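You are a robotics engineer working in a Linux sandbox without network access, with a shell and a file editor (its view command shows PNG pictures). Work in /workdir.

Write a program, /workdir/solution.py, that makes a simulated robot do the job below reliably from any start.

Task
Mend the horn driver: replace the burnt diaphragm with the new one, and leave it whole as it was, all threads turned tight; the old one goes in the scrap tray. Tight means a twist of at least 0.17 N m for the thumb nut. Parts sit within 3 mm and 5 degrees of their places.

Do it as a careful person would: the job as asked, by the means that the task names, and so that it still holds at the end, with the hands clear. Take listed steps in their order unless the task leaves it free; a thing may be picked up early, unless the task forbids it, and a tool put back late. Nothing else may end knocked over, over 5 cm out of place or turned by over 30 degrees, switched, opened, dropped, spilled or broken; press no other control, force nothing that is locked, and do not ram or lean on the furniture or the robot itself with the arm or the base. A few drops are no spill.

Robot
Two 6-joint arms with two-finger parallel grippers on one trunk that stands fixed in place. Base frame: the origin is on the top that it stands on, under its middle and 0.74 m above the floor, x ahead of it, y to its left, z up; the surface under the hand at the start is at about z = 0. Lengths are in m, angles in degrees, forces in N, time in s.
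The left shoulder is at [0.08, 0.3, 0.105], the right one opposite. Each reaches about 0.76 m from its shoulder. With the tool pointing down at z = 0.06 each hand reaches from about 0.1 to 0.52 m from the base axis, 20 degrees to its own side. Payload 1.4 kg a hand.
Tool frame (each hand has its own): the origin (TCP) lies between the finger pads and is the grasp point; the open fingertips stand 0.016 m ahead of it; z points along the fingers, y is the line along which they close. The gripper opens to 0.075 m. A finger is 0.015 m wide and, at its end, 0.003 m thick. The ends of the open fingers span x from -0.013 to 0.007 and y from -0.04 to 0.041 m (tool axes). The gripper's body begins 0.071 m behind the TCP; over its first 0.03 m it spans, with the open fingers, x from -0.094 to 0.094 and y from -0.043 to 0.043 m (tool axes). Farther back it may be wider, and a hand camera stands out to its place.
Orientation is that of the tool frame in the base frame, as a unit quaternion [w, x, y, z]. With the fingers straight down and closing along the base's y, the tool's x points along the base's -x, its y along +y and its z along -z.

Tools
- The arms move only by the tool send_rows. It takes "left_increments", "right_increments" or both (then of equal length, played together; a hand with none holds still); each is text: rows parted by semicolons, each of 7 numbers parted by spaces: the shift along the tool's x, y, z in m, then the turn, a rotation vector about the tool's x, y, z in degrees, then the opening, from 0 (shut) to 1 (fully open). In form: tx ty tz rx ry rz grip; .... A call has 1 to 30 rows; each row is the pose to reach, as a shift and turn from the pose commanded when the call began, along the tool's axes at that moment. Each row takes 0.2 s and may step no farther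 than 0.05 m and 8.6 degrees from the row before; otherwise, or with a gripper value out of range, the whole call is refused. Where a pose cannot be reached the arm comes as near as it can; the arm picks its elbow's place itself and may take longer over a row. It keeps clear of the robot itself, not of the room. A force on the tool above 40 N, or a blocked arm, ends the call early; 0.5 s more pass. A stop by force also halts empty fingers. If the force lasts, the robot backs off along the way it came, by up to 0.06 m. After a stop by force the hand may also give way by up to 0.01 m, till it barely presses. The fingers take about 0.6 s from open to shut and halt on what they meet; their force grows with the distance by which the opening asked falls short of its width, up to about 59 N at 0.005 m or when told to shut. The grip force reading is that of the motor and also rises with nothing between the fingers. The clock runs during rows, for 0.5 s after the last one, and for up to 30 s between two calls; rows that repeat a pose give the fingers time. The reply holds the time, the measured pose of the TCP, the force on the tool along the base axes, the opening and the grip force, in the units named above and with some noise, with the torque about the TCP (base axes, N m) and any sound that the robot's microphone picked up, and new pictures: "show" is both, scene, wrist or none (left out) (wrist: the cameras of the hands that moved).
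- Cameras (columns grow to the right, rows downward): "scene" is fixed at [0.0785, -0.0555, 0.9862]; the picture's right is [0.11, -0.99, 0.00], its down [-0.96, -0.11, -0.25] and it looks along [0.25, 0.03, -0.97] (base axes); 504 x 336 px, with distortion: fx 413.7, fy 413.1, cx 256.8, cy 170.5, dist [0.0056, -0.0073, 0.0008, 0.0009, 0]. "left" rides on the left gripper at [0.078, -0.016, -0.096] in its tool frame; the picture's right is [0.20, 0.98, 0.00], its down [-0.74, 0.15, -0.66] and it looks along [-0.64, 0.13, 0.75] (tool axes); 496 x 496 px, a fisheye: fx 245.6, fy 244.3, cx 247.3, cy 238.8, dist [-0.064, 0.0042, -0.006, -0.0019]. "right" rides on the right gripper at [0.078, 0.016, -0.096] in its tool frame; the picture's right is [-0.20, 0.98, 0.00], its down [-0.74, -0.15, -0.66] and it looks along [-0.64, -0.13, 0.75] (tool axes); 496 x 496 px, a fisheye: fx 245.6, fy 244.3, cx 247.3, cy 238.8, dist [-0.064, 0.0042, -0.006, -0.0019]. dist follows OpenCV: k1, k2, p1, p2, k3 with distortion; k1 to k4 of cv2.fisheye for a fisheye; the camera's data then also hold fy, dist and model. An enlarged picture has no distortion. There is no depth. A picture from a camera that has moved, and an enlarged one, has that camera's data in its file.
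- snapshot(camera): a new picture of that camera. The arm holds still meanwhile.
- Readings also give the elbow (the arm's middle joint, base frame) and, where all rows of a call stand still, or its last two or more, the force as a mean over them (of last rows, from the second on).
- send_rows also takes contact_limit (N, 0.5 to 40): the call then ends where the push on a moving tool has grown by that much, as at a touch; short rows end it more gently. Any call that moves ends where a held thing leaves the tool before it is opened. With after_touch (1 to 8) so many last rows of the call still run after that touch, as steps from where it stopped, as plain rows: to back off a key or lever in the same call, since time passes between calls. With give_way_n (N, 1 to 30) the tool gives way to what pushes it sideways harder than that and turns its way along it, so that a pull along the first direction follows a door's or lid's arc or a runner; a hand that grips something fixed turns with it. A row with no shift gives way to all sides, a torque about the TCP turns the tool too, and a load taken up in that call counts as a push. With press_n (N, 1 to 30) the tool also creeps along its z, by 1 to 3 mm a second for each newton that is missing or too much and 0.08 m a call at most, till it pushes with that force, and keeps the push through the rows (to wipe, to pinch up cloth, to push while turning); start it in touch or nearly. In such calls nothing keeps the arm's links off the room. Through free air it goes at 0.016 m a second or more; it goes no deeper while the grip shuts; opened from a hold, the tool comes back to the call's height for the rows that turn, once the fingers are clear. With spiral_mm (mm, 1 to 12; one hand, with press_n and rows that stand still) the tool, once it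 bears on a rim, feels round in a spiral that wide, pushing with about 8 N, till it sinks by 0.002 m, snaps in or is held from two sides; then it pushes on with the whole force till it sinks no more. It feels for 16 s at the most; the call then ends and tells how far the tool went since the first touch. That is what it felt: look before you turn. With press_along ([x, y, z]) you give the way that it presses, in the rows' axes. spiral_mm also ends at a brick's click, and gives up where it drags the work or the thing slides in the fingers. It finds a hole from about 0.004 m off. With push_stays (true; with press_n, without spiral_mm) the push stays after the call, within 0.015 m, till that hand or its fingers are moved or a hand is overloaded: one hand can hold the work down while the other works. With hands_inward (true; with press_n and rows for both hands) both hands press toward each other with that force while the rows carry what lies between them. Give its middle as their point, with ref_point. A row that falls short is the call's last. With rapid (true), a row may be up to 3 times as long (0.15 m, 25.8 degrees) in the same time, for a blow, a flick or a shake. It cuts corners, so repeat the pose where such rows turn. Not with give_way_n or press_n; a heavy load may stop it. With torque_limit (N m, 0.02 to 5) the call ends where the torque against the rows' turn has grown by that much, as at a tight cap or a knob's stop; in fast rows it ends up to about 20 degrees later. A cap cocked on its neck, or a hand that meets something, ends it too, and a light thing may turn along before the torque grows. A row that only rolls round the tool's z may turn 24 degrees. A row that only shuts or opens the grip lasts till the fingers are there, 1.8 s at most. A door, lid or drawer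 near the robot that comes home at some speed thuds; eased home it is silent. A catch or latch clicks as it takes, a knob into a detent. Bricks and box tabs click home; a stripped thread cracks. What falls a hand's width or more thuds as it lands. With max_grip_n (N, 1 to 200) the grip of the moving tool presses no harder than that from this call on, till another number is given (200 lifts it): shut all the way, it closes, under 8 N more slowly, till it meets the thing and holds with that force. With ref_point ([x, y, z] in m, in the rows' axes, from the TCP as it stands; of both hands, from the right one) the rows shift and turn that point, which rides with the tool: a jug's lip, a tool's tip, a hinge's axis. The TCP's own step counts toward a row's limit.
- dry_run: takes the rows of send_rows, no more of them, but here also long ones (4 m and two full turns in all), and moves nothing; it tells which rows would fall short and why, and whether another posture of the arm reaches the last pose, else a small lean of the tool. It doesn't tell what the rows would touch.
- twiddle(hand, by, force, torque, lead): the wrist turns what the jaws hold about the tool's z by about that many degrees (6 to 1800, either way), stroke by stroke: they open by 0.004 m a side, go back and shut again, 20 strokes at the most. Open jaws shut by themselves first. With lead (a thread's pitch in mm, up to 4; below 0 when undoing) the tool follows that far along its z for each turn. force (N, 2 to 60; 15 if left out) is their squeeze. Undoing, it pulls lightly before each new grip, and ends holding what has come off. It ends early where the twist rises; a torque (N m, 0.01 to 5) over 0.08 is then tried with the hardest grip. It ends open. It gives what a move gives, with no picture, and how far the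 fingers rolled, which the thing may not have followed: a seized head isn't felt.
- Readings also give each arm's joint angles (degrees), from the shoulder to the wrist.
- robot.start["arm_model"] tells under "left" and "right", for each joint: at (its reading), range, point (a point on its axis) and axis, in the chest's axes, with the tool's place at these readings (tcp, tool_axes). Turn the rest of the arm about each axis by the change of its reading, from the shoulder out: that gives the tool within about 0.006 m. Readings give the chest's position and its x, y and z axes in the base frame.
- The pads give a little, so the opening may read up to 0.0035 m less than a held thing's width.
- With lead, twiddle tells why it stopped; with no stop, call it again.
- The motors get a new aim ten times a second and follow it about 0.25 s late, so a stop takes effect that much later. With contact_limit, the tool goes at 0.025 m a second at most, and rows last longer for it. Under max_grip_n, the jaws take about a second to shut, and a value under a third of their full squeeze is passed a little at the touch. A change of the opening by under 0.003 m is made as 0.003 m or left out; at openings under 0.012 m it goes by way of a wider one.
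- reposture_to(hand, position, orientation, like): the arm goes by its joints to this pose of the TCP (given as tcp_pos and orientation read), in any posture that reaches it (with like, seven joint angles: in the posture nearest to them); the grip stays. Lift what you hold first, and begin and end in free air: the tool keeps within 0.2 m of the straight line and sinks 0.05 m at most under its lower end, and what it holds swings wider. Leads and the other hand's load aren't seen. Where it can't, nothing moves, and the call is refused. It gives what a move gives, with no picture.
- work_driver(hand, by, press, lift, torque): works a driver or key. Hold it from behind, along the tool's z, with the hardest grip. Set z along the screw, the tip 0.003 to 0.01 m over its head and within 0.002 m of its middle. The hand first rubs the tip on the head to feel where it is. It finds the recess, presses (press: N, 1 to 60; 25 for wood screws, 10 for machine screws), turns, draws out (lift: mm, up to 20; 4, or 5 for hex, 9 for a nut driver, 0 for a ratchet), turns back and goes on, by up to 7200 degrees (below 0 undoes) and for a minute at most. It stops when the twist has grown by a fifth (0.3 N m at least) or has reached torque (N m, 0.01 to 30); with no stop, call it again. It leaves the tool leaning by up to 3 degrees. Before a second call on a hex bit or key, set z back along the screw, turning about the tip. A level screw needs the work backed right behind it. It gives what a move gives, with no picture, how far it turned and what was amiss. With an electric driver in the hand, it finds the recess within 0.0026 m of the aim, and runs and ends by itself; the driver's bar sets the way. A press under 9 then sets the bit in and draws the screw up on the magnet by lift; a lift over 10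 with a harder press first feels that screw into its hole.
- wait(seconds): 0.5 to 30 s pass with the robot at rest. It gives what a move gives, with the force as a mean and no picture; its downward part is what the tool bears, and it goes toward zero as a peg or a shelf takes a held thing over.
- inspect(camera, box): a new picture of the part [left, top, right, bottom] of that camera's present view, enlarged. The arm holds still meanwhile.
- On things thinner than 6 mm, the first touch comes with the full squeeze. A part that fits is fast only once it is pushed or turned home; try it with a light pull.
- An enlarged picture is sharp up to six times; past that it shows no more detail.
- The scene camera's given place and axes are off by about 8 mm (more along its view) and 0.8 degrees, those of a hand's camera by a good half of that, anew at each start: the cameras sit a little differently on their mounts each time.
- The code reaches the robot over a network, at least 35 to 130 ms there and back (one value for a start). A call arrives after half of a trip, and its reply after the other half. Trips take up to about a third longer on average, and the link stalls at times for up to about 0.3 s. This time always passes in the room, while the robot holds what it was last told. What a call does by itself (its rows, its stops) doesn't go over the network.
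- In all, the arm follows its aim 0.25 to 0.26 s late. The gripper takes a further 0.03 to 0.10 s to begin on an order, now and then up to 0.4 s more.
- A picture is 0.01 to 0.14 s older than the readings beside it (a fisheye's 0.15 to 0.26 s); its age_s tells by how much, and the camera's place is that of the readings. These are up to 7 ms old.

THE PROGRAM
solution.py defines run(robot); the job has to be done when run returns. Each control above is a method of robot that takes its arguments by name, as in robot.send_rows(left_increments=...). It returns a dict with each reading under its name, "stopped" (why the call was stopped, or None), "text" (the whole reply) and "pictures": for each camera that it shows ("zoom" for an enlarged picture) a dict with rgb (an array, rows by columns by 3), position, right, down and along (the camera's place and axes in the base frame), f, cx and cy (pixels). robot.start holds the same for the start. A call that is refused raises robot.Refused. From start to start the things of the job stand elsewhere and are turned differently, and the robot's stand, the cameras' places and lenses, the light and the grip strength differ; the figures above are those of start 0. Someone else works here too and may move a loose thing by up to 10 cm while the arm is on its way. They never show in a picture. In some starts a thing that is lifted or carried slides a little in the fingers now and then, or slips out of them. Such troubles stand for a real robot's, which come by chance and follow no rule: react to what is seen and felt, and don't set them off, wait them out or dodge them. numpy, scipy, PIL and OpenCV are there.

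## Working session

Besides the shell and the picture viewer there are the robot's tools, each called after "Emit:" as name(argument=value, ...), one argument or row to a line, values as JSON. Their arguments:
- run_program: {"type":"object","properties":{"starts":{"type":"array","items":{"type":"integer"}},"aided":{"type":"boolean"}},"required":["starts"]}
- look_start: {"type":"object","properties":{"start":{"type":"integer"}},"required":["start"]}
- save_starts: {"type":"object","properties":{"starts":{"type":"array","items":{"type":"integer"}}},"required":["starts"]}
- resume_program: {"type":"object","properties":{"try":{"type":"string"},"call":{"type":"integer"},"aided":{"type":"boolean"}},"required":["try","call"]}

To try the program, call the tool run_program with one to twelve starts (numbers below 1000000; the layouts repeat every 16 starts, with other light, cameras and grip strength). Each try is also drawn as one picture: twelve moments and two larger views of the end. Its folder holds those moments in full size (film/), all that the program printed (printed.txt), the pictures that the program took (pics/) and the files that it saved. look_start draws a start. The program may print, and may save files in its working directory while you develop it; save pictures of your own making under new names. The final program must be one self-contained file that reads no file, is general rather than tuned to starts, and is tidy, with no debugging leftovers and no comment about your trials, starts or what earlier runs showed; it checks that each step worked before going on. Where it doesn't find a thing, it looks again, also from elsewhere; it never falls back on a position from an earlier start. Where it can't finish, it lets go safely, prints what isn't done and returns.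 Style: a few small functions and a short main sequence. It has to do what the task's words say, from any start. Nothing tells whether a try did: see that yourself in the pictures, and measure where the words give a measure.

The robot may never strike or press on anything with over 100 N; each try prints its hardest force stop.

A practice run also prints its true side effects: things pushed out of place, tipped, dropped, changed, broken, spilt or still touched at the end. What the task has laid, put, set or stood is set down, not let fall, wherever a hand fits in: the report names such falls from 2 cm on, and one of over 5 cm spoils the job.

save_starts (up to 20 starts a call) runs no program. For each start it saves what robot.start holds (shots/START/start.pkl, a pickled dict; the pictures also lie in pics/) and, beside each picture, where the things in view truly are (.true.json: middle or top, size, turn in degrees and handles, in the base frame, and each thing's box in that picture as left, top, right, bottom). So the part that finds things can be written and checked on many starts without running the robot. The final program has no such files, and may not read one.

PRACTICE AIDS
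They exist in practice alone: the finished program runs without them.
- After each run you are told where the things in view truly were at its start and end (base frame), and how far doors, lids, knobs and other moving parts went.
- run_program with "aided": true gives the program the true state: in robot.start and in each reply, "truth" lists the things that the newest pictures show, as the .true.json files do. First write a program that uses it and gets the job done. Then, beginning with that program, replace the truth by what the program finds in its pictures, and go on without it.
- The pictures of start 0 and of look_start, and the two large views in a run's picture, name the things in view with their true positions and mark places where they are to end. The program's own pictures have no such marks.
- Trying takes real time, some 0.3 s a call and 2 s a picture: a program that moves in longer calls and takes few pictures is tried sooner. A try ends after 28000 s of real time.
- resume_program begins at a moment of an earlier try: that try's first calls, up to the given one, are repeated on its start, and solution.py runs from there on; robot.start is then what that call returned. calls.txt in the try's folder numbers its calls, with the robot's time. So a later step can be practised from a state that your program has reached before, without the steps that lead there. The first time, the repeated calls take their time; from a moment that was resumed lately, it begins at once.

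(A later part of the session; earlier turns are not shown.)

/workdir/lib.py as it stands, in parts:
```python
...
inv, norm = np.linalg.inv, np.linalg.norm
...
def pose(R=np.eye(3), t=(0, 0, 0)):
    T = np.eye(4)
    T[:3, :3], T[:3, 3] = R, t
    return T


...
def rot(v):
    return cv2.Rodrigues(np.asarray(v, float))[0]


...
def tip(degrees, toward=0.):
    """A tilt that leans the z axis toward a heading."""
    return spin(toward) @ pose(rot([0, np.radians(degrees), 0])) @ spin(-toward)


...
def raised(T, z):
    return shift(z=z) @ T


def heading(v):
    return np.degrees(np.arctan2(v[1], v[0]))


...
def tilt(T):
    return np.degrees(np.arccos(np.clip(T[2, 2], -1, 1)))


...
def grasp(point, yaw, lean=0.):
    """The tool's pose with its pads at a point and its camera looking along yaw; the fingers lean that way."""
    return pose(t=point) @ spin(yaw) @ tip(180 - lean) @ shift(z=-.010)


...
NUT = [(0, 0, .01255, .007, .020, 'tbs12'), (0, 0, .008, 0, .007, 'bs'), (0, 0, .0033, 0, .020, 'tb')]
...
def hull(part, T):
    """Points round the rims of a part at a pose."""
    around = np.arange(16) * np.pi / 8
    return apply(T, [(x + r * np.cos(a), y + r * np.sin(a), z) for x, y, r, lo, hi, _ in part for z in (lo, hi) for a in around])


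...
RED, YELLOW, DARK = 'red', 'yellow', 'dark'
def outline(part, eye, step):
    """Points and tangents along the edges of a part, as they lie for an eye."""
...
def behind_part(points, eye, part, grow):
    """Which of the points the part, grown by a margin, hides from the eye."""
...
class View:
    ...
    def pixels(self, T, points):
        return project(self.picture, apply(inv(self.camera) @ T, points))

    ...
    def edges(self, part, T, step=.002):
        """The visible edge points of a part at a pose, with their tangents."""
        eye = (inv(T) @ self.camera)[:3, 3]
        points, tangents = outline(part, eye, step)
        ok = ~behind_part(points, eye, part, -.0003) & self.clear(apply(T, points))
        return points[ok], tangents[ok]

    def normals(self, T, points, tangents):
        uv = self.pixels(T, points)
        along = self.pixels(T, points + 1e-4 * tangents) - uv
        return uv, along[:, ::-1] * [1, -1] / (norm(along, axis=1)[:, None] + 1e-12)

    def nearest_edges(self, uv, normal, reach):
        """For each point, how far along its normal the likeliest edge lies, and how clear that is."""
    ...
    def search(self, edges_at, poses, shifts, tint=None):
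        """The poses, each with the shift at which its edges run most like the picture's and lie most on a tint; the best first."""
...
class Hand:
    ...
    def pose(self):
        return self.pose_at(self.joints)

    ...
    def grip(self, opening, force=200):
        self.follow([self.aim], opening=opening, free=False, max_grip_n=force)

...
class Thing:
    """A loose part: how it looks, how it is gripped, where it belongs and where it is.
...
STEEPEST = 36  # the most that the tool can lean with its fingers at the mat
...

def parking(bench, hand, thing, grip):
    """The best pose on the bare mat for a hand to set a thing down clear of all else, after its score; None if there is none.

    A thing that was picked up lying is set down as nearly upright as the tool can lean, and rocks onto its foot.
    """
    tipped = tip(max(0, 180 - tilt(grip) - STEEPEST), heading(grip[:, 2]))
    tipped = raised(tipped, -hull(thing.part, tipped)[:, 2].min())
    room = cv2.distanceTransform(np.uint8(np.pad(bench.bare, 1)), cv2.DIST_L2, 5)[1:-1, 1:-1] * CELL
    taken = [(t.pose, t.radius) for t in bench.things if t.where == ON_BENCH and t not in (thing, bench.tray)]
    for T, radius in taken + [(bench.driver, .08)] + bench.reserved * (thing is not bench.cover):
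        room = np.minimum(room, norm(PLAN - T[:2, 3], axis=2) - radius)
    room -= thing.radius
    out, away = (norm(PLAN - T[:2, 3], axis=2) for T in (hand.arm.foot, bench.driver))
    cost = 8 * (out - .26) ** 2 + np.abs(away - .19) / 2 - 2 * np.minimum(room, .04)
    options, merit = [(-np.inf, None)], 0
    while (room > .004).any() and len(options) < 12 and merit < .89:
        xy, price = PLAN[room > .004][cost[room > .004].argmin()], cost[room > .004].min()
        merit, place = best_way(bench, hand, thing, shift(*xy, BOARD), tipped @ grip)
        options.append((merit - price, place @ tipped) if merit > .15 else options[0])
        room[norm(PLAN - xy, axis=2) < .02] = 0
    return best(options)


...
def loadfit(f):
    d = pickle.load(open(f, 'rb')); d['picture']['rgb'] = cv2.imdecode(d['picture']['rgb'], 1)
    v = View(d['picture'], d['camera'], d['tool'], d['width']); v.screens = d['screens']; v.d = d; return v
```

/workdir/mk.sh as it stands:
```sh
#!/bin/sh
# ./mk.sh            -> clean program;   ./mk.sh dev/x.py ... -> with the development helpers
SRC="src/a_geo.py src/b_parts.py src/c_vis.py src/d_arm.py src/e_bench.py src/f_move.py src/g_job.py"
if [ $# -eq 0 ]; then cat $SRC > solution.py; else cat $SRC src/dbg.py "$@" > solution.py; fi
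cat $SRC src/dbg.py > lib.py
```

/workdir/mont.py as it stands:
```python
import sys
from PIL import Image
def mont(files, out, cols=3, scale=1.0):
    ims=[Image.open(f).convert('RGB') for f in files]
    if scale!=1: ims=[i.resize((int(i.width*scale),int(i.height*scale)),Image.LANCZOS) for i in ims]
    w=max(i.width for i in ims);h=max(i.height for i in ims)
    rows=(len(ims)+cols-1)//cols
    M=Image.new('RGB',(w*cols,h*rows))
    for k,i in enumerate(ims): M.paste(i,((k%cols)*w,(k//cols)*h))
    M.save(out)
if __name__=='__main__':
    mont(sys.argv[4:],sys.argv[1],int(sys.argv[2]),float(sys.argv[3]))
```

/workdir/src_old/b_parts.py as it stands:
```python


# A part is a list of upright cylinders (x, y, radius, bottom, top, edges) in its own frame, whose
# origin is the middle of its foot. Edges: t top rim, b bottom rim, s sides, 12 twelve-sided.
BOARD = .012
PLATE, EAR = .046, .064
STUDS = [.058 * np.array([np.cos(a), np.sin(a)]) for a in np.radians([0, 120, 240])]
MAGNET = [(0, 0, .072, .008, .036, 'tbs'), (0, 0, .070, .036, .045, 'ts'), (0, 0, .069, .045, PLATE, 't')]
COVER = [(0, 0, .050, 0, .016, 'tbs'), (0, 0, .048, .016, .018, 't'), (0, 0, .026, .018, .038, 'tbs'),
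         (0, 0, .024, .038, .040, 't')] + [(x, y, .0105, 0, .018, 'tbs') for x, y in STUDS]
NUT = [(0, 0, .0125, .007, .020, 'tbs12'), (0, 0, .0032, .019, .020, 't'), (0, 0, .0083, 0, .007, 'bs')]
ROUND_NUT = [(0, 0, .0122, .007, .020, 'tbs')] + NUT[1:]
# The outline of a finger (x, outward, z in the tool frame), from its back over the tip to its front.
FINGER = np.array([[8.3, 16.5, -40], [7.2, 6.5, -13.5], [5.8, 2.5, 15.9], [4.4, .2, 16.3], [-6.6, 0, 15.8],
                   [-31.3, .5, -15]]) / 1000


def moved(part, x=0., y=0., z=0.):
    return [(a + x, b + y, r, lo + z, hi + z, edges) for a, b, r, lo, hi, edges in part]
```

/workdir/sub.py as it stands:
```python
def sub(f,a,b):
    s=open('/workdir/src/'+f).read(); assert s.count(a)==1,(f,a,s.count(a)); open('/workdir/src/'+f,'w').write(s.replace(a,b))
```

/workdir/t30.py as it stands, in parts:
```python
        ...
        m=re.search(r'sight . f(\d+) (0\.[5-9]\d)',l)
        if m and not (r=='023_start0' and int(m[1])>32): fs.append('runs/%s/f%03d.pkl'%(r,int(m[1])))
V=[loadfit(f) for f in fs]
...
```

View /workdir/runs/029_start0/film.png

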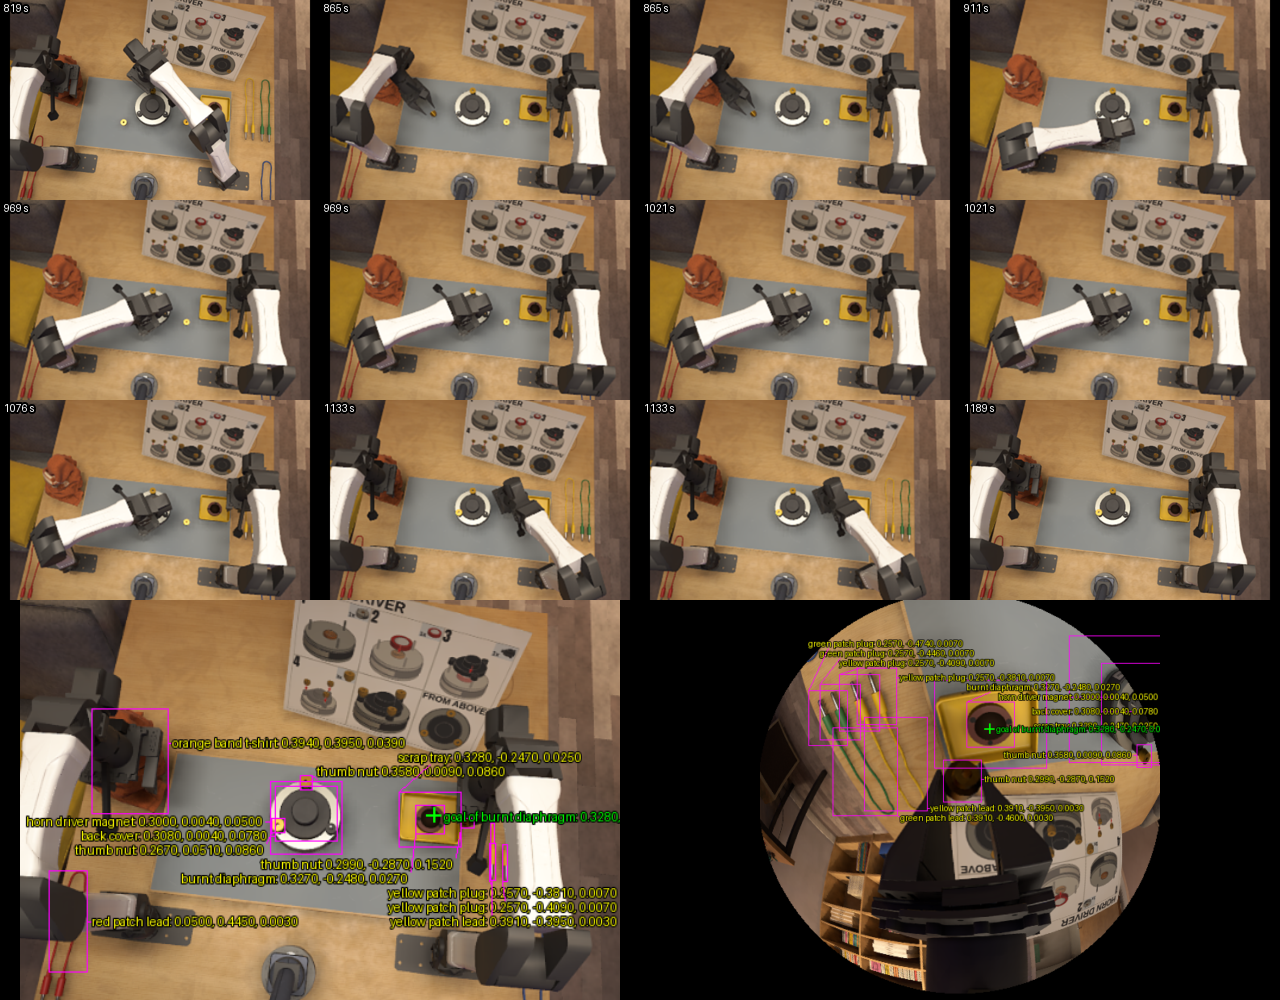

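```bash
cd /workdir && python3 - <<'EOF'
from sub import sub
sub('f_move.py','''def parking(bench, hand, thing, grip):
    """The best pose on the bare mat for a hand to set a thing down clear of all else, after its score; None if there is none.

    A thing that was picked up lying is set down as nearly upright as the tool can lean, and rocks onto its foot.
    """
    tipped = tip(max(0, 180 - tilt(grip) - STEEPEST), heading(grip[:, 2]))
    tipped = raised(tipped, -hull(thing.part, tipped)[:, 2].min())
''','''def touchdown(thing, grip):
    """The pose in which a thing meets the mat: as nearly upright as the tool can lean, so that it rocks onto its foot."""
    x, y, z = grip[2, :3]
    lean = np.clip(np.arctan2(x, -z), *np.radians([-STEEPEST, STEEPEST]))
    up = grip[:3, :3] @ [np.sin(lean), np.clip(y, -.12, .12), -np.cos(lean)]
    T = tip(-np.degrees(np.arccos(min(1, up[2] / norm(up)))), heading(up))
    return raised(T, -hull(thing.part, T)[:, 2].min())


def parking(bench, hand, thing, grip):
    """The best pose on the bare mat for a hand to set a thing down clear of all else, after its score; None if there is none."""
    tipped = touchdown(thing, grip)
''')
EOF
./mk.sh dev/trace.py && cat > t49.py <<'EOF'
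from lib import *
th=Thing('n',NUT,YELLOW,.024,.012)
for g in (grasp([0,0,.012],30,0),grasp([0,0,.012],30,20),grasp([0,0,.012],30,54),grasp([0,0,.012],100,-54),grasp([0,0,.012],30,20)@pose(rot([.4,0,0])),grasp([0,0,.012],30,144)):
    T=touchdown(th,g); print('%.1f %.1f'%(tilt(T),180-tilt(T@g)),(T@g)[2,:3],T[2,3])
EOF
python3 t49.py; cat > summ.py <<'EOF'
import sys,re,glob,os
for d in sorted(sum([glob.glob('runs/%s*'%a) for a in sys.argv[1:]],[])):
    if not os.path.exists(d+'/trace.txt'): print(d,'no trace'); continue
    L=open(d+'/trace.txt').read().split('\n'); out=[]; step=''; n=dict()
    def flush():
        if step: out.append(step+''.join(' %s%s'%(k,v) for k,v in n.items() if v not in (0,'')))
    for l in L:
        w=l.split()
        if '== STEP' in l: flush(); step='|'+w[4]; n=dict(h='',p=0,L=0,W=0,S=0,T='',M='')
        elif ' plan ' in l: n['p']+=1; n['h']+=re.search(r' ([lr]) turn',l).group(1)
        elif ' lower ' in l: n['L']+=1
        elif ' wiggle ' in l: n['W']+=1
        elif ' stroke ' in l: n['S']+=1
        elif ' wind ' in l: n['T']+=('+' if 'True' in l else '-')+re.search(r'Tz(\S+)',l).group(1)
        elif 'MISHAP' in l: n['M']+='[%s:%s]'%(w[0],' '.join(w[3:])[:60])
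    flush(); print(d[5:],L[-2].split()[:2],' '.join(out).replace(' p1',''))
EOF
```

```text
0.0 0.0 [-0.  0. -1.] 0.0
0.0 20.0 [-0.34  0.   -0.94] 0.0
18.0 36.0 [-0.59  0.   -0.81] 0.002450986489201771
18.0 36.0 [ 0.59  0.   -0.81] 0.002434578654983823
14.6 22.6 [-0.36 -0.12 -0.92] 0.0020194010202341634
108.0 36.0 [-0.59  0.   -0.81] 0.01801398709175814
```

Emit:
run_program(
  starts=[0,1,2,3,4,5],
)

```text
start 0: the program ran to its end; ended at 1434 s after 811 calls; force stops 0; side effects: none; picture: runs/030_start0/film.png
truly, at the start (base frame, m): horn driver magnet middle [0.3, 0.004, 0.05], turned -85.0 degrees; new diaphragm middle [0.147, 0.128, 0.023], turned 25.0 degrees; back cover middle [0.309, 0.005, 0.078], turned -85.0 degrees; thumb nut middle [0.358, 0.009, 0.086], turned -85.0 degrees; thumb nut middle [0.267, 0.052, 0.086], turned -85.0 degrees; thumb nut middle [0.276, -0.048, 0.086], turned -85.0 degrees; scrap top [0.33, -0.245, 0.016], turned -90.0 degrees; orange band t-shirt middle [0.394, 0.395, 0.039], its own corners (two of the hem, then the upper outer ends) [[0.396, 0.325, 0.001], [0.362, 0.404, 0.002], [0.491, 0.406, 0.001], [0.324, 0.337, 0.001]], the middle of its top edge [0.452, 0.468, 0.009], 17% lying open; scrap tray middle [0.33, -0.245, 0.025], turned -90.0 degrees; yellow patch lead middle [0.391, -0.395, 0.003]; yellow patch plug middle [0.257, -0.381, 0.007], turned -101.0 degrees; green patch lead middle [0.391, -0.46, 0.003]; yellow patch plug middle [0.257, -0.409, 0.007], turned -167.0 degrees; green patch plug middle [0.257, -0.446, 0.007], turned -127.0 degrees; green patch plug middle [0.257, -0.474, 0.007], turned -100.0 degrees; horn driver leaflet middle [0.599, -0.14, 0.133], turned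 -101.0 degrees
truly, at the end (base frame, m): horn driver magnet middle [0.3, 0.004, 0.05], turned -85.0 degrees; new diaphragm middle [0.301, 0.004, 0.069], turned 38.0 degrees; back cover middle [0.309, 0.004, 0.078], turned -86.0 degrees; thumb nut middle [0.358, 0.009, 0.086], turned 45.0 degrees; thumb nut middle [0.267, 0.052, 0.086], turned 131.0 degrees; thumb nut middle [0.275, -0.048, 0.086], turned 86.0 degrees; burnt diaphragm middle [0.329, -0.25, 0.027], turned -127.0 degrees; scrap top [0.33, -0.245, 0.016], turned -90.0 degrees; scrap tray middle [0.33, -0.245, 0.025], turned -90.0 degrees; yellow patch plug middle [0.257, -0.381, 0.007], turned -101.0 degrees; orange band t-shirt middle [0.394, 0.399, 0.032], its own corners (two of the hem, then the upper outer ends) [[0.396, 0.324, 0.002], [0.363, 0.404, 0.002], [0.491, 0.406, 0.001], [0.324, 0.337, 0.001]], the middle of its top edge [0.45, 0.472, 0.008], 17% lying open; yellow patch plug middle [0.257, -0.409, 0.007], turned -167.0 degrees; yellow patch lead middle [0.391, -0.395, 0.003]; green patch plug middle [0.257, -0.446, 0.007], turned -127.0 degrees; green patch plug middle [0.257, -0.474, 0.007], turned -100.0 degrees; green patch lead middle [0.391, -0.46, 0.003]
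the new diaphragm is not where it was; trying again
the left hand does not get where it should; trying again
The driver is mended.

start 1: the program ran to its end; ended at 1178 s after 617 calls; force stops 0; side effects: none; picture: runs/030_start1/film.png
truly, at the start (base frame, m): horn driver magnet middle [0.297, -0.009, 0.05], turned -125.0 degrees; new diaphragm middle [0.122, 0.143, 0.023], turned -55.0 degrees; back cover middle [0.304, -0.014, 0.078], turned -125.0 degrees; thumb nut middle [0.344, -0.042, 0.086], turned -125.0 degrees; thumb nut middle [0.302, 0.049, 0.086], turned -125.0 degrees; thumb nut middle [0.244, -0.033, 0.086], turned -125.0 degrees; scrap top [0.33, -0.245, 0.016], turned -90.0 degrees; orange band t-shirt middle [0.394, 0.395, 0.04], its own corners (two of the hem, then the upper outer ends) [[0.396, 0.325, 0.001], [0.362, 0.404, 0.002], [0.491, 0.406, 0.001], [0.324, 0.337, 0.001]], the middle of its top edge [0.451, 0.468, 0.009], 16% lying open; scrap tray middle [0.33, -0.245, 0.025], turned -90.0 degrees; yellow patch lead middle [0.391, -0.395, 0.003]; yellow patch plug middle [0.257, -0.381, 0.007], turned -101.0 degrees; green patch lead middle [0.391, -0.46, 0.003]; yellow patch plug middle [0.257, -0.409, 0.007], turned -167.0 degrees; green patch plug middle [0.257, -0.446, 0.007], turned -127.0 degrees; green patch plug middle [0.257, -0.474, 0.007], turned -100.0 degrees; horn driver leaflet middle [0.612, -0.06, 0.133], turned -74.0 degrees
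truly, at the end (base frame, m): horn driver magnet middle [0.296, -0.009, 0.05], turned -125.0 degrees; new diaphragm middle [0.295, -0.009, 0.069], turned -41.0 degrees; back cover middle [0.303, -0.014, 0.078], turned -125.0 degrees; thumb nut middle [0.343, -0.042, 0.086], turned -131.0 degrees; thumb nut middle [0.301, 0.049, 0.086], turned 50.0 degrees; thumb nut middle [0.243, -0.033, 0.086], turned 15.0 degrees; burnt diaphragm middle [0.332, -0.247, 0.027], turned -164.0 degrees; scrap top [0.33, -0.245, 0.016], turned -90.0 degrees; scrap tray middle [0.33, -0.245, 0.025], turned -90.0 degrees; yellow patch plug middle [0.257, -0.381, 0.007], turned -101.0 degrees; yellow patch plug middle [0.257, -0.409, 0.007], turned -167.0 degrees; orange band t-shirt middle [0.394, 0.395, 0.04], its own corners (two of the hem, then the upper outer ends) [[0.396, 0.325, 0.001], [0.362, 0.404, 0.002], [0.491, 0.406, 0.001], [0.324, 0.337, 0.001]], the middle of its top edge [0.451, 0.468, 0.009], 16% lying open; green patch plug middle [0.257, -0.446, 0.007], turned -127.0 degrees; yellow patch lead middle [0.391, -0.395, 0.003]; green patch plug middle [0.257, -0.474, 0.007], turned -100.0 degrees; green patch lead middle [0.391, -0.46, 0.003]
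The driver is mended.

start 2: the program ran to its end; ended at 1272 s after 615 calls; force stops 0; side effects: none; picture: runs/030_start2/film.png
truly, at the start (base frame, m): horn driver magnet middle [0.255, -0.061, 0.05], turned -107.0 degrees; new diaphragm middle [0.155, 0.125, 0.023], turned -41.0 degrees; back cover middle [0.263, -0.064, 0.078], turned -107.0 degrees; thumb nut middle [0.31, -0.079, 0.086], turned -107.0 degrees; thumb nut middle [0.242, -0.005, 0.086], turned -107.0 degrees; thumb nut middle [0.212, -0.101, 0.086], turned -107.0 degrees; scrap top [0.335, -0.254, 0.016], turned -91.0 degrees; orange band t-shirt middle [0.394, 0.395, 0.04], its own corners (two of the hem, then the upper outer ends) [[0.396, 0.325, 0.001], [0.362, 0.404, 0.002], [0.491, 0.406, 0.001], [0.324, 0.337, 0.001]], the middle of its top edge [0.451, 0.467, 0.009], 16% lying open; scrap tray middle [0.335, -0.254, 0.025], turned -91.0 degrees; yellow patch lead middle [0.391, -0.395, 0.003]; yellow patch plug middle [0.257, -0.381, 0.007], turned -101.0 degrees; green patch lead middle [0.391, -0.46, 0.003]; yellow patch plug middle [0.257, -0.409, 0.007], turned -167.0 degrees; green patch plug middle [0.257, -0.446, 0.007], turned -127.0 degrees; green patch plug middle [0.257, -0.474, 0.007], turned -100.0 degrees; driver board middle [0.277, -0.019, 0.006], turned -91.0 degrees
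truly, at the end (base frame, m): horn driver magnet middle [0.254, -0.061, 0.05], turned -108.0 degrees; new diaphragm middle [0.255, -0.061, 0.069], turned -43.0 degrees; back cover middle [0.264, -0.064, 0.078], turned -108.0 degrees; thumb nut middle [0.309, -0.079, 0.086], turned 45.0 degrees; thumb nut middle [0.242, -0.005, 0.086], turned 56.0 degrees; thumb nut middle [0.211, -0.101, 0.086], turned -1.0 degrees; burnt diaphragm middle [0.333, -0.256, 0.027], turned -148.0 degrees; scrap top [0.335, -0.254, 0.016], turned -91.0 degrees; scrap tray middle [0.335, -0.254, 0.025], turned -91.0 degrees; yellow patch plug middle [0.257, -0.381, 0.007], turned -101.0 degrees; yellow patch plug middle [0.257, -0.409, 0.007], turned -167.0 degrees; orange band t-shirt middle [0.394, 0.395, 0.04], its own corners (two of the hem, then the upper outer ends) [[0.396, 0.325, 0.001], [0.362, 0.404, 0.002], [0.491, 0.406, 0.001], [0.324, 0.337, 0.001]], the middle of its top edge [0.451, 0.467, 0.009], 16% lying open; green patch plug middle [0.257, -0.446, 0.007], turned -127.0 degrees; yellow patch lead middle [0.391, -0.395, 0.003]; green patch plug middle [0.257, -0.474, 0.007], turned -100.0 degrees; green patch lead middle [0.391, -0.46, 0.003]
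The driver is mended.

start 3: the program ran to its end; ended at 1269 s after 658 calls; force stops 0; side effects: none; picture: runs/030_start3/film.png
truly, at the start (base frame, m): horn driver magnet middle [0.325, -0.057, 0.05], turned -110.0 degrees; new diaphragm middle [0.107, 0.147, 0.019], turned -135.0 degrees; back cover middle [0.334, -0.061, 0.078], turned -110.0 degrees; thumb nut middle [0.379, -0.078, 0.086], turned -110.0 degrees; thumb nut middle [0.315, 0.0, 0.086], turned -110.0 degrees; thumb nut middle [0.28, -0.094, 0.086], turned -110.0 degrees; scrap top [0.33, -0.245, 0.016], turned -90.0 degrees; orange band t-shirt middle [0.394, 0.395, 0.04], its own corners (two of the hem, then the upper outer ends) [[0.396, 0.325, 0.001], [0.362, 0.404, 0.002], [0.491, 0.406, 0.001], [0.324, 0.337, 0.001]], the middle of its top edge [0.451, 0.468, 0.009], 16% lying open; scrap tray middle [0.33, -0.245, 0.025], turned -90.0 degrees; yellow patch lead middle [0.391, -0.395, 0.003]; yellow patch plug middle [0.257, -0.381, 0.007], turned -101.0 degrees; green patch lead middle [0.391, -0.46, 0.003]; yellow patch plug middle [0.257, -0.409, 0.007], turned -167.0 degrees; green patch plug middle [0.257, -0.446, 0.007], turned -127.0 degrees; green patch plug middle [0.257, -0.474, 0.007], turned -100.0 degrees; horn driver leaflet middle [0.608, -0.048, 0.133], turned -107.0 degrees
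truly, at the end (base frame, m): horn driver magnet middle [0.324, -0.057, 0.05], turned -111.0 degrees; new diaphragm middle [0.323, -0.057, 0.069], turned -149.0 degrees; back cover middle [0.332, -0.06, 0.078], turned -111.0 degrees; thumb nut middle [0.378, -0.078, 0.086], turned 38.0 degrees; thumb nut middle [0.315, 0.0, 0.086], turned 44.0 degrees; thumb nut middle [0.279, -0.094, 0.086], turned 45.0 degrees; burnt diaphragm middle [0.332, -0.247, 0.027], turned -117.0 degrees; scrap top [0.329, -0.245, 0.016], turned -90.0 degrees; scrap tray middle [0.329, -0.245, 0.025], turned -90.0 degrees; yellow patch plug middle [0.257, -0.381, 0.007], turned -101.0 degrees; yellow patch plug middle [0.257, -0.409, 0.007], turned -167.0 degrees; orange band t-shirt middle [0.394, 0.395, 0.04], its own corners (two of the hem, then the upper outer ends) [[0.396, 0.325, 0.001], [0.362, 0.404, 0.002], [0.491, 0.406, 0.001], [0.324, 0.337, 0.001]], the middle of its top edge [0.451, 0.468, 0.009], 16% lying open; green patch plug middle [0.257, -0.446, 0.007], turned -127.0 degrees; yellow patch lead middle [0.391, -0.395, 0.003]; green patch plug middle [0.257, -0.474, 0.007], turned -100.0 degrees; green patch lead middle [0.391, -0.46, 0.003]
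The driver is mended.

start 4: the program ran to its end; ended at 1180 s after 615 calls; force stops 0; side effects: none; picture: runs/030_start4/film.png
truly, at the start (base frame, m): horn driver magnet middle [0.214, -0.059, 0.05], turned -95.0 degrees; new diaphragm middle [0.104, 0.101, 0.018], turned -71.0 degrees; back cover middle [0.223, -0.059, 0.078], turned -95.0 degrees; thumb nut middle [0.272, -0.063, 0.086], turned -95.0 degrees; thumb nut middle [0.189, -0.006, 0.086], turned -95.0 degrees; thumb nut middle [0.181, -0.106, 0.086], turned -95.0 degrees; scrap top [0.33, -0.245, 0.016], turned -90.0 degrees; orange band t-shirt middle [0.394, 0.395, 0.04], its own corners (two of the hem, then the upper outer ends) [[0.396, 0.325, 0.002], [0.362, 0.404, 0.002], [0.491, 0.406, 0.001], [0.324, 0.337, 0.001]], the middle of its top edge [0.451, 0.468, 0.009], 16% lying open; scrap tray middle [0.33, -0.245, 0.025], turned -90.0 degrees; yellow patch lead middle [0.391, -0.395, 0.003]; yellow patch plug middle [0.257, -0.381, 0.007], turned -101.0 degrees; green patch lead middle [0.391, -0.46, 0.003]; yellow patch plug middle [0.257, -0.409, 0.007], turned -167.0 degrees; green patch plug middle [0.257, -0.446, 0.007], turned -127.0 degrees; green patch plug middle [0.257, -0.474, 0.007], turned -100.0 degrees; horn driver leaflet middle [0.602, -0.134, 0.133], turned -91.0 degrees
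truly, at the end (base frame, m): horn driver magnet middle [0.213, -0.059, 0.05], turned -95.0 degrees; new diaphragm middle [0.212, -0.059, 0.069], turned -61.0 degrees; back cover middle [0.221, -0.061, 0.078], turned -95.0 degrees; thumb nut middle [0.271, -0.065, 0.086], turned -128.0 degrees; thumb nut middle [0.188, -0.007, 0.086], turned 89.0 degrees; thumb nut middle [0.179, -0.107, 0.086], turned -127.0 degrees; burnt diaphragm middle [0.328, -0.247, 0.027], turned -163.0 degrees; scrap top [0.33, -0.245, 0.016], turned -90.0 degrees; yellow patch plug middle [0.257, -0.381, 0.007], turned -101.0 degrees; scrap tray middle [0.33, -0.245, 0.025], turned -90.0 degrees; yellow patch plug middle [0.257, -0.409, 0.007], turned -167.0 degrees; orange band t-shirt middle [0.394, 0.395, 0.04], its own corners (two of the hem, then the upper outer ends) [[0.396, 0.325, 0.001], [0.362, 0.404, 0.002], [0.491, 0.406, 0.001], [0.324, 0.337, 0.001]], the middle of its top edge [0.451, 0.468, 0.009], 16% lying open; green patch plug middle [0.257, -0.446, 0.007], turned -127.0 degrees; green patch plug middle [0.257, -0.474, 0.007], turned -100.0 degrees; yellow patch lead middle [0.391, -0.395, 0.003]; green patch lead middle [0.391, -0.46, 0.003]
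The driver is mended.

start 5: the program ran to its end; ended at 724 s after 501 calls; force stops 0; side effects: none; picture: runs/030_start5/film.png
truly, at the start (base frame, m): horn driver magnet middle [0.227, -0.053, 0.05], turned -79.0 degrees; new diaphragm middle [0.114, 0.085, 0.021], turned 94.0 degrees; back cover middle [0.237, -0.051, 0.078], turned -79.0 degrees; thumb nut middle [0.284, -0.042, 0.086], turned -79.0 degrees; thumb nut middle [0.19, -0.009, 0.086], turned -79.0 degrees; thumb nut middle [0.208, -0.107, 0.086], turned -79.0 degrees; scrap top [0.33, -0.245, 0.016], turned -90.0 degrees; orange band t-shirt middle [0.394, 0.395, 0.04], its own corners (two of the hem, then the upper outer ends) [[0.396, 0.325, 0.002], [0.362, 0.404, 0.002], [0.491, 0.406, 0.001], [0.324, 0.337, 0.001]], the middle of its top edge [0.451, 0.468, 0.009], 16% lying open; scrap tray middle [0.33, -0.245, 0.025], turned -90.0 degrees; yellow patch lead middle [0.391, -0.395, 0.003]; yellow patch plug middle [0.257, -0.381, 0.007], turned -101.0 degrees; green patch lead middle [0.391, -0.46, 0.003]; yellow patch plug middle [0.257, -0.409, 0.007], turned -167.0 degrees; horn driver leaflet middle [0.557, -0.13, 0.133], turned -95.0 degrees; green patch plug middle [0.257, -0.446, 0.007], turned -127.0 degrees; green patch plug middle [0.257, -0.474, 0.007], turned -100.0 degrees
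truly, at the end (base frame, m): horn driver magnet middle [0.228, -0.053, 0.05], turned -79.0 degrees; new diaphragm middle [0.228, -0.054, 0.069], turned 56.0 degrees; back cover middle [0.237, -0.051, 0.078], turned -79.0 degrees; thumb nut middle [0.16, -0.18, 0.022], turned 83.0 degrees; thumb nut middle [0.331, -0.136, 0.022], turned 49.0 degrees; thumb nut middle [0.234, -0.178, 0.022], turned -85.0 degrees; burnt diaphragm middle [0.334, -0.247, 0.027], turned -125.0 degrees; scrap top [0.33, -0.245, 0.016], turned -90.0 degrees; scrap tray middle [0.33, -0.245, 0.025], turned -90.0 degrees; yellow patch plug middle [0.257, -0.381, 0.007], turned -101.0 degrees; orange band t-shirt middle [0.394, 0.395, 0.04], its own corners (two of the hem, then the upper outer ends) [[0.396, 0.325, 0.001], [0.362, 0.404, 0.002], [0.491, 0.406, 0.001], [0.324, 0.337, 0.001]], the middle of its top edge [0.451, 0.467, 0.009], 16% lying open; yellow patch plug middle [0.257, -0.409, 0.007], turned -167.0 degrees; green patch plug middle [0.257, -0.446, 0.007], turned -127.0 degrees; yellow patch lead middle [0.391, -0.395, 0.003]; green patch plug middle [0.257, -0.474, 0.007], turned -100.0 degrees; green patch lead middle [0.391, -0.46, 0.003]
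the thumb nut 1 is not where it was; trying again
the thumb nut 1 is not where it was; trying again
the thumb nut 1 is not where it was; trying again
the thumb nut 1 is not where it was; trying again
the thumb nut 1 is not where it was; trying again
the thumb nut 1 is not where it was; giving up
Not done: tighten the thumb nut 1; tighten the thumb nut 2; tighten the thumb nut 3
```

```bash
cd /workdir; python3 summ.py 030; sed -n '/STEP 9/,$p' runs/030_start5/trace.txt | head -24 | cut -c1-165
```

```text
030_start0 ['808', '1429'] |1 |2 hr L1 S17 |3 hl L1 S15 |4 hr L1 S15 |5 hl L1 |6 hr L1 |7 hll p2 L1 M[317:the new diaphragm is not where it was] |8 hll p2 L6 W24 M[405:the left hand does not get where it should] |9 hr L4 W15 S14 T+0.47 |10 hl L1 S13 T+0.46 |11 hr L1 S13 T+0.43
030_start1 ['614', '1171'] |1 M[7:the driver is not in view] |2 hl L1 S16 |3 hl L1 S15 |4 hr L1 S15 |5 hr L1 |6 hr L1 |7 hl L1 |8 hr L1 |9 hl L1 S14 T+0.45 |10 hl L1 S13 T+0.53 |11 hr L1 S13 T+0.42
030_start2 ['613', '1267'] |1 |2 hr L1 S15 |3 hr L1 S15 |4 hr L1 S15 |5 hl L1 |6 hr L1 |7 hll p2 L1 |8 hl L1 |9 hr L1 S13 T+0.44 |10 hr L2 W4 S13 T+0.48 |11 hr L2 W1 S13 T+0.45
030_start3 ['655', '1263'] |1 |2 hr L1 S15 |3 hl L1 S15 |4 hr L1 S15 |5 hl L1 |6 hr L1 |7 hl L1 |8 hl L1 |9 hr L3 W12 S13 T+0.43 |10 hl L2 W6 S13 T+0.46 |11 hr L2 W1 S13 T+0.45
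030_start4 ['612', '1174'] |1 |2 hr L1 S14 |3 hr L1 S15 |4 hr L1 S14 |5 hl L1 |6 hr L1 |7 hl L1 |8 hl L1 |9 hr L1 S13 T+0.46 |10 hr L2 W6 S13 T+0.44 |11 hr L2 W3 S13 T+0.41
030_start5 ['498', '719'] |1 |2 hr L1 S15 |3 hr L1 S15 |4 hr L1 S14 |5 hl L1 |6 hr L1 |7 hl L1 |8 hl L1 |9 hrrrrrr p6 M[402:the thumb nut 1 is not where it was][420:the thumb nut 1 is not where it was][438:the thumb nut 1 is not where it was][456:the thumb nut 1 is not where it was][474:the thumb nut 1 is not where it was][492:the thumb nut 1 is not where it was]
 395  588 == STEP 9 screw_on thumb nut 1
 395  588  plan thumb nut 1 r turn 0 lean 0 [241.0 -244.0 11.9] t0.0 y-5.4
 398  597   grip 42 r [237.8 -244.4 125.2] F[1.8 0.4 1. ] Tz0.01 w41.9 
 401  600   fit thumb nut 1 on the bench f56 0.00 None
 402  600   fit thumb nut 1 on the bench f58 0.19 None
 402  600  MISHAP the thumb nut 1 is not where it was
 408  610  RECOVERED l [278.3 301.8 161.4] F[-0.3 -0.2  0.1] Tz0.02 w75.1  r [237.2 -244.6 54.8] F[-0.3  0.8  0.6] Tz0.00 w54.0 
 411  614   grip 75 r [339.8 -249.9 160.0] F[-1.5 -0.3  0.1] Tz0.02 w75.1 
 414  615   fit thumb nut 1 lost f62 0.73 d[5.0 2.0 10.7] [391.0 -194.0 22.7] t52.5 y24.3
 414  615   note thumb nut 1 on the bench [391.0 -194.0 22.7] t52.5 y24.3
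 414  615  plan thumb nut 1 r turn -14 lean 52 [391.0 -194.0 22.7] t52.5 y24.3
 416  621   grip 42 r [404.1 -194.6 129.5] F[-1.9 -0.6 -0.9] Tz-0.01 w41.9 
 419  623   fit thumb nut 1 on the bench f65 0.24 None
 420  623   fit thumb nut 1 on the bench f67 0.19 None
 420  623  MISHAP the thumb nut 1 is not where it was
 426  632  RECOVERED l [276.8 302.7 162.0] F[ 0.3 -0.3 -0.4] Tz0.04 w75.1  r [399.9 -192.9 66.2] F[ 0.6 -0.2  0.3] Tz0.01 w54.0 
 429  636   grip 75 r [338.2 -248.7 159.4] F[0.4 0.3 0.2] Tz0.04 w75.1 
 432  637   fit thumb nut 1 lost f71 0.80 d[2.9 -2.6 13.7] [388.9 -198.6 25.7] t52.2 y24.1
 432  637   note thumb nut 1 on the bench [388.9 -198.6 25.7] t52.2 y24.1
 432  637  plan thumb nut 1 r turn -14 lean 52 [388.9 -198.6 25.7] t52.2 y24.1
 434  642   grip 42 r [399.9 -197.7 126.7] F[-1.2 -0.9  0. ] Tz0.03 w41.9 
 437  645   fit thumb nut 1 on the bench f74 0.26 None
 438  645   fit thumb nut 1 on the bench f76 0.23 None
 438  645  MISHAP the thumb nut 1 is not where it was
```

```bash
cd /workdir && R=runs/030_start5; python3 mont.py v/a.png 4 0.8 $R/f062.jpg $R/f065.jpg $R/f067.jpg $R/f071.jpg $R/pics/$(ls $R/pics | grep -E "^41[12].*png" | head -1); ls $R/pics | grep png | sed -n '55,70p'
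```

```text
338_zoom.png
352_zoom.png
357_right.png
364_zoom.png
371_zoom.png
375_zoom.png
376_zoom.png
383_zoom.png
384_zoom.png
396_zoom.png
397_zoom.png
403_zoom.png
412_zoom.png
416_zoom.png
417_zoom.png
422_zoom.png
```

View /workdir/v/a.png

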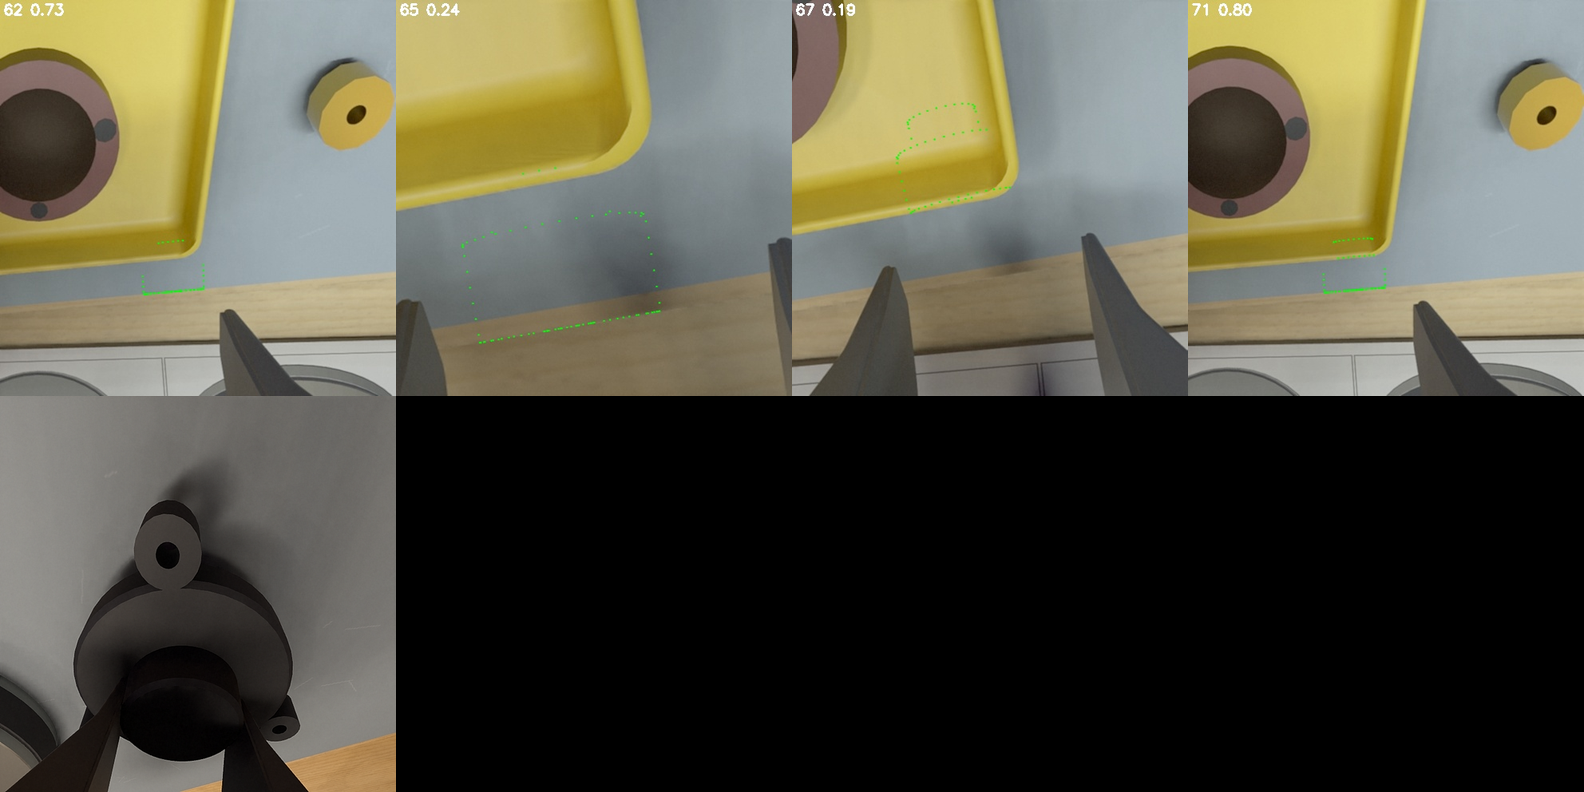

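```bash
cd /workdir && ./mk.sh && cat > t50.py <<'EOF'
from lib import *
import glob,re,sys
rows=[]
for d in sorted(glob.glob('runs/030_*')+glob.glob('runs/029_*')):
    for l in open(d+'/trace.txt'):
        m=re.search(r'  (fit|sight) (.*) f(\d+) (\d\.\d\d)',l)
        if not m: continue
        f='%s/f%03d.pkl'%(d,int(m.group(3))); v=loadfit(f); part,T=v.d['part'],v.d['T']
        r=max(np.hypot(x,y)+r for x,y,r,*_ in part)
        P,D=v.edges(part,T,min(.002,r/15))
        if len(P)<12: continue
        uv,n=v.normals(T,P,D); off,c=v.nearest_edges(uv,n,3); hit=c*(np.abs(off)<1)
        L=norm(v.pixels(T,P+1e-4*D)-uv,axis=1)
        def weak(w): return np.linalg.eigvals(np.linalg.solve(n.T@(n*w[:,None]),n.T@(n*(w*hit)[:,None]))).real.min()
        eye=(inv(T)@v.camera)[:3,3]; A,_=outline(part,eye,min(.002,r/15)); vis=len(P)/(~behind_part(A,eye,part,-.0003)).sum()
        rows.append((m.group(2)[:28] if m.group(1)=='fit' else 'driver',f,float(m.group(4)),hit.mean(),hit@L/L.sum(),weak(np.ones(len(L))),weak(L),vis))
pickle.dump(rows,open('rows.pkl','wb'))
for kind in ('nut','diaph','cover','driver'):
    R=[r for r in rows if kind in r[0] and r[2]>.4]; print(kind,len(R))
    for r in sorted(R,key=lambda r:r[6])[:14 if kind=='nut' else 6]: print('  %-28s %s'%(r[0],r[1][5:-4]),' '.join('%.2f'%x for x in r[2:]))
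    print('  pct',np.percentile([r[6] for r in R],[10,50,90]),np.percentile([r[5] for r in R],[10,50,90]), np.percentile([r[7] for r in R],[0,10,50]))
EOF
python3 t50.py
```

```text
nut 178
  thumb nut 1 lost             030_start5/f098 0.56 0.56 0.50 0.00 0.00 0.54
  thumb nut 1 lost             030_start5/f080 0.72 0.73 0.66 0.00 0.00 0.62
  thumb nut 1 lost             030_start5/f089 0.72 0.74 0.66 0.00 0.00 0.63
  thumb nut 1 lost             030_start5/f062 0.73 0.76 0.67 0.00 0.00 0.61
  thumb nut 1 on the bench     030_start5/f086 0.46 0.46 0.42 0.00 0.00 0.73
  thumb nut 1 lost             030_start5/f071 0.80 0.64 0.57 0.00 0.00 0.75
  thumb nut 1 in the hand      030_start2/f064 0.69 0.69 0.69 0.56 0.55 0.65
  thumb nut 2 on the bench     029_start0/f001 0.65 0.65 0.62 0.62 0.59 1.00
  thumb nut 2 in the hand      029_start0/f010 0.83 0.83 0.84 0.60 0.59 0.64
  thumb nut 1 in the hand      030_start4/f061 0.71 0.70 0.70 0.61 0.61 0.62
  thumb nut 2 on the bench     029_start0/f009 0.75 0.75 0.78 0.62 0.62 1.00
  thumb nut 1 on the bench     030_start1/f064 0.67 0.67 0.68 0.61 0.62 1.00
  thumb nut 1 on the bench     030_start1/f025 0.68 0.68 0.69 0.61 0.62 1.00
  thumb nut 2 in the hand      030_start4/f071 0.69 0.69 0.69 0.62 0.62 0.67
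  pct [0.65 0.78 0.87] [0.65 0.77 0.87] [0.54 0.62 0.68]
diaph 65
  new diaphragm lost           030_start3/f008 0.42 0.43 0.43 0.29 0.28 0.60
  new diaphragm lost           030_start3/f010 0.43 0.41 0.41 0.31 0.28 0.53
  new diaphragm lost           030_start1/f009 0.43 0.44 0.43 0.34 0.33 0.73
  new diaphragm lost           030_start0/f006 0.53 0.56 0.64 0.40 0.49 0.15
  burnt diaphragm in the hand  030_start4/f037 0.69 0.69 0.68 0.61 0.61 0.89
  burnt diaphragm in the hand  030_start0/f037 0.82 0.81 0.81 0.76 0.76 0.87
  pct [0.76 0.91 0.97] [0.76 0.91 0.97] [0.15 0.76 0.88]
cover 68
  back cover in the hand       030_start4/f053 0.69 0.69 0.67 0.65 0.62 0.78
  back cover in the hand       030_start4/f051 0.69 0.69 0.67 0.66 0.63 0.78
  back cover in the hand       030_start4/f032 0.72 0.72 0.70 0.67 0.65 0.78
  back cover in the hand       030_start5/f032 0.72 0.72 0.71 0.68 0.66 0.79
  back cover in the hand       030_start5/f053 0.72 0.72 0.70 0.69 0.66 0.77
  back cover in the hand       030_start5/f051 0.72 0.72 0.70 0.69 0.66 0.77
  pct [0.67 0.79 0.85] [0.69 0.79 0.85] [0.77 0.77 0.82]
driver 214
  driver                       030_start5/f026 0.54 0.53 0.52 0.48 0.46 0.79
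  driver                       030_start0/f061 0.53 0.53 0.53 0.47 0.48 0.44
  driver                       030_start0/f057 0.53 0.52 0.52 0.50 0.49 0.45
  driver                       030_start0/f059 0.55 0.55 0.55 0.52 0.51 0.42
  driver                       030_start0/f067 0.56 0.56 0.55 0.52 0.51 0.43
  driver                       030_start4/f080 0.57 0.57 0.56 0.54 0.53 0.70
  pct [0.63 0.72 0.84] [0.64 0.73 0.84] [0.42 0.54 0.9 ]
```

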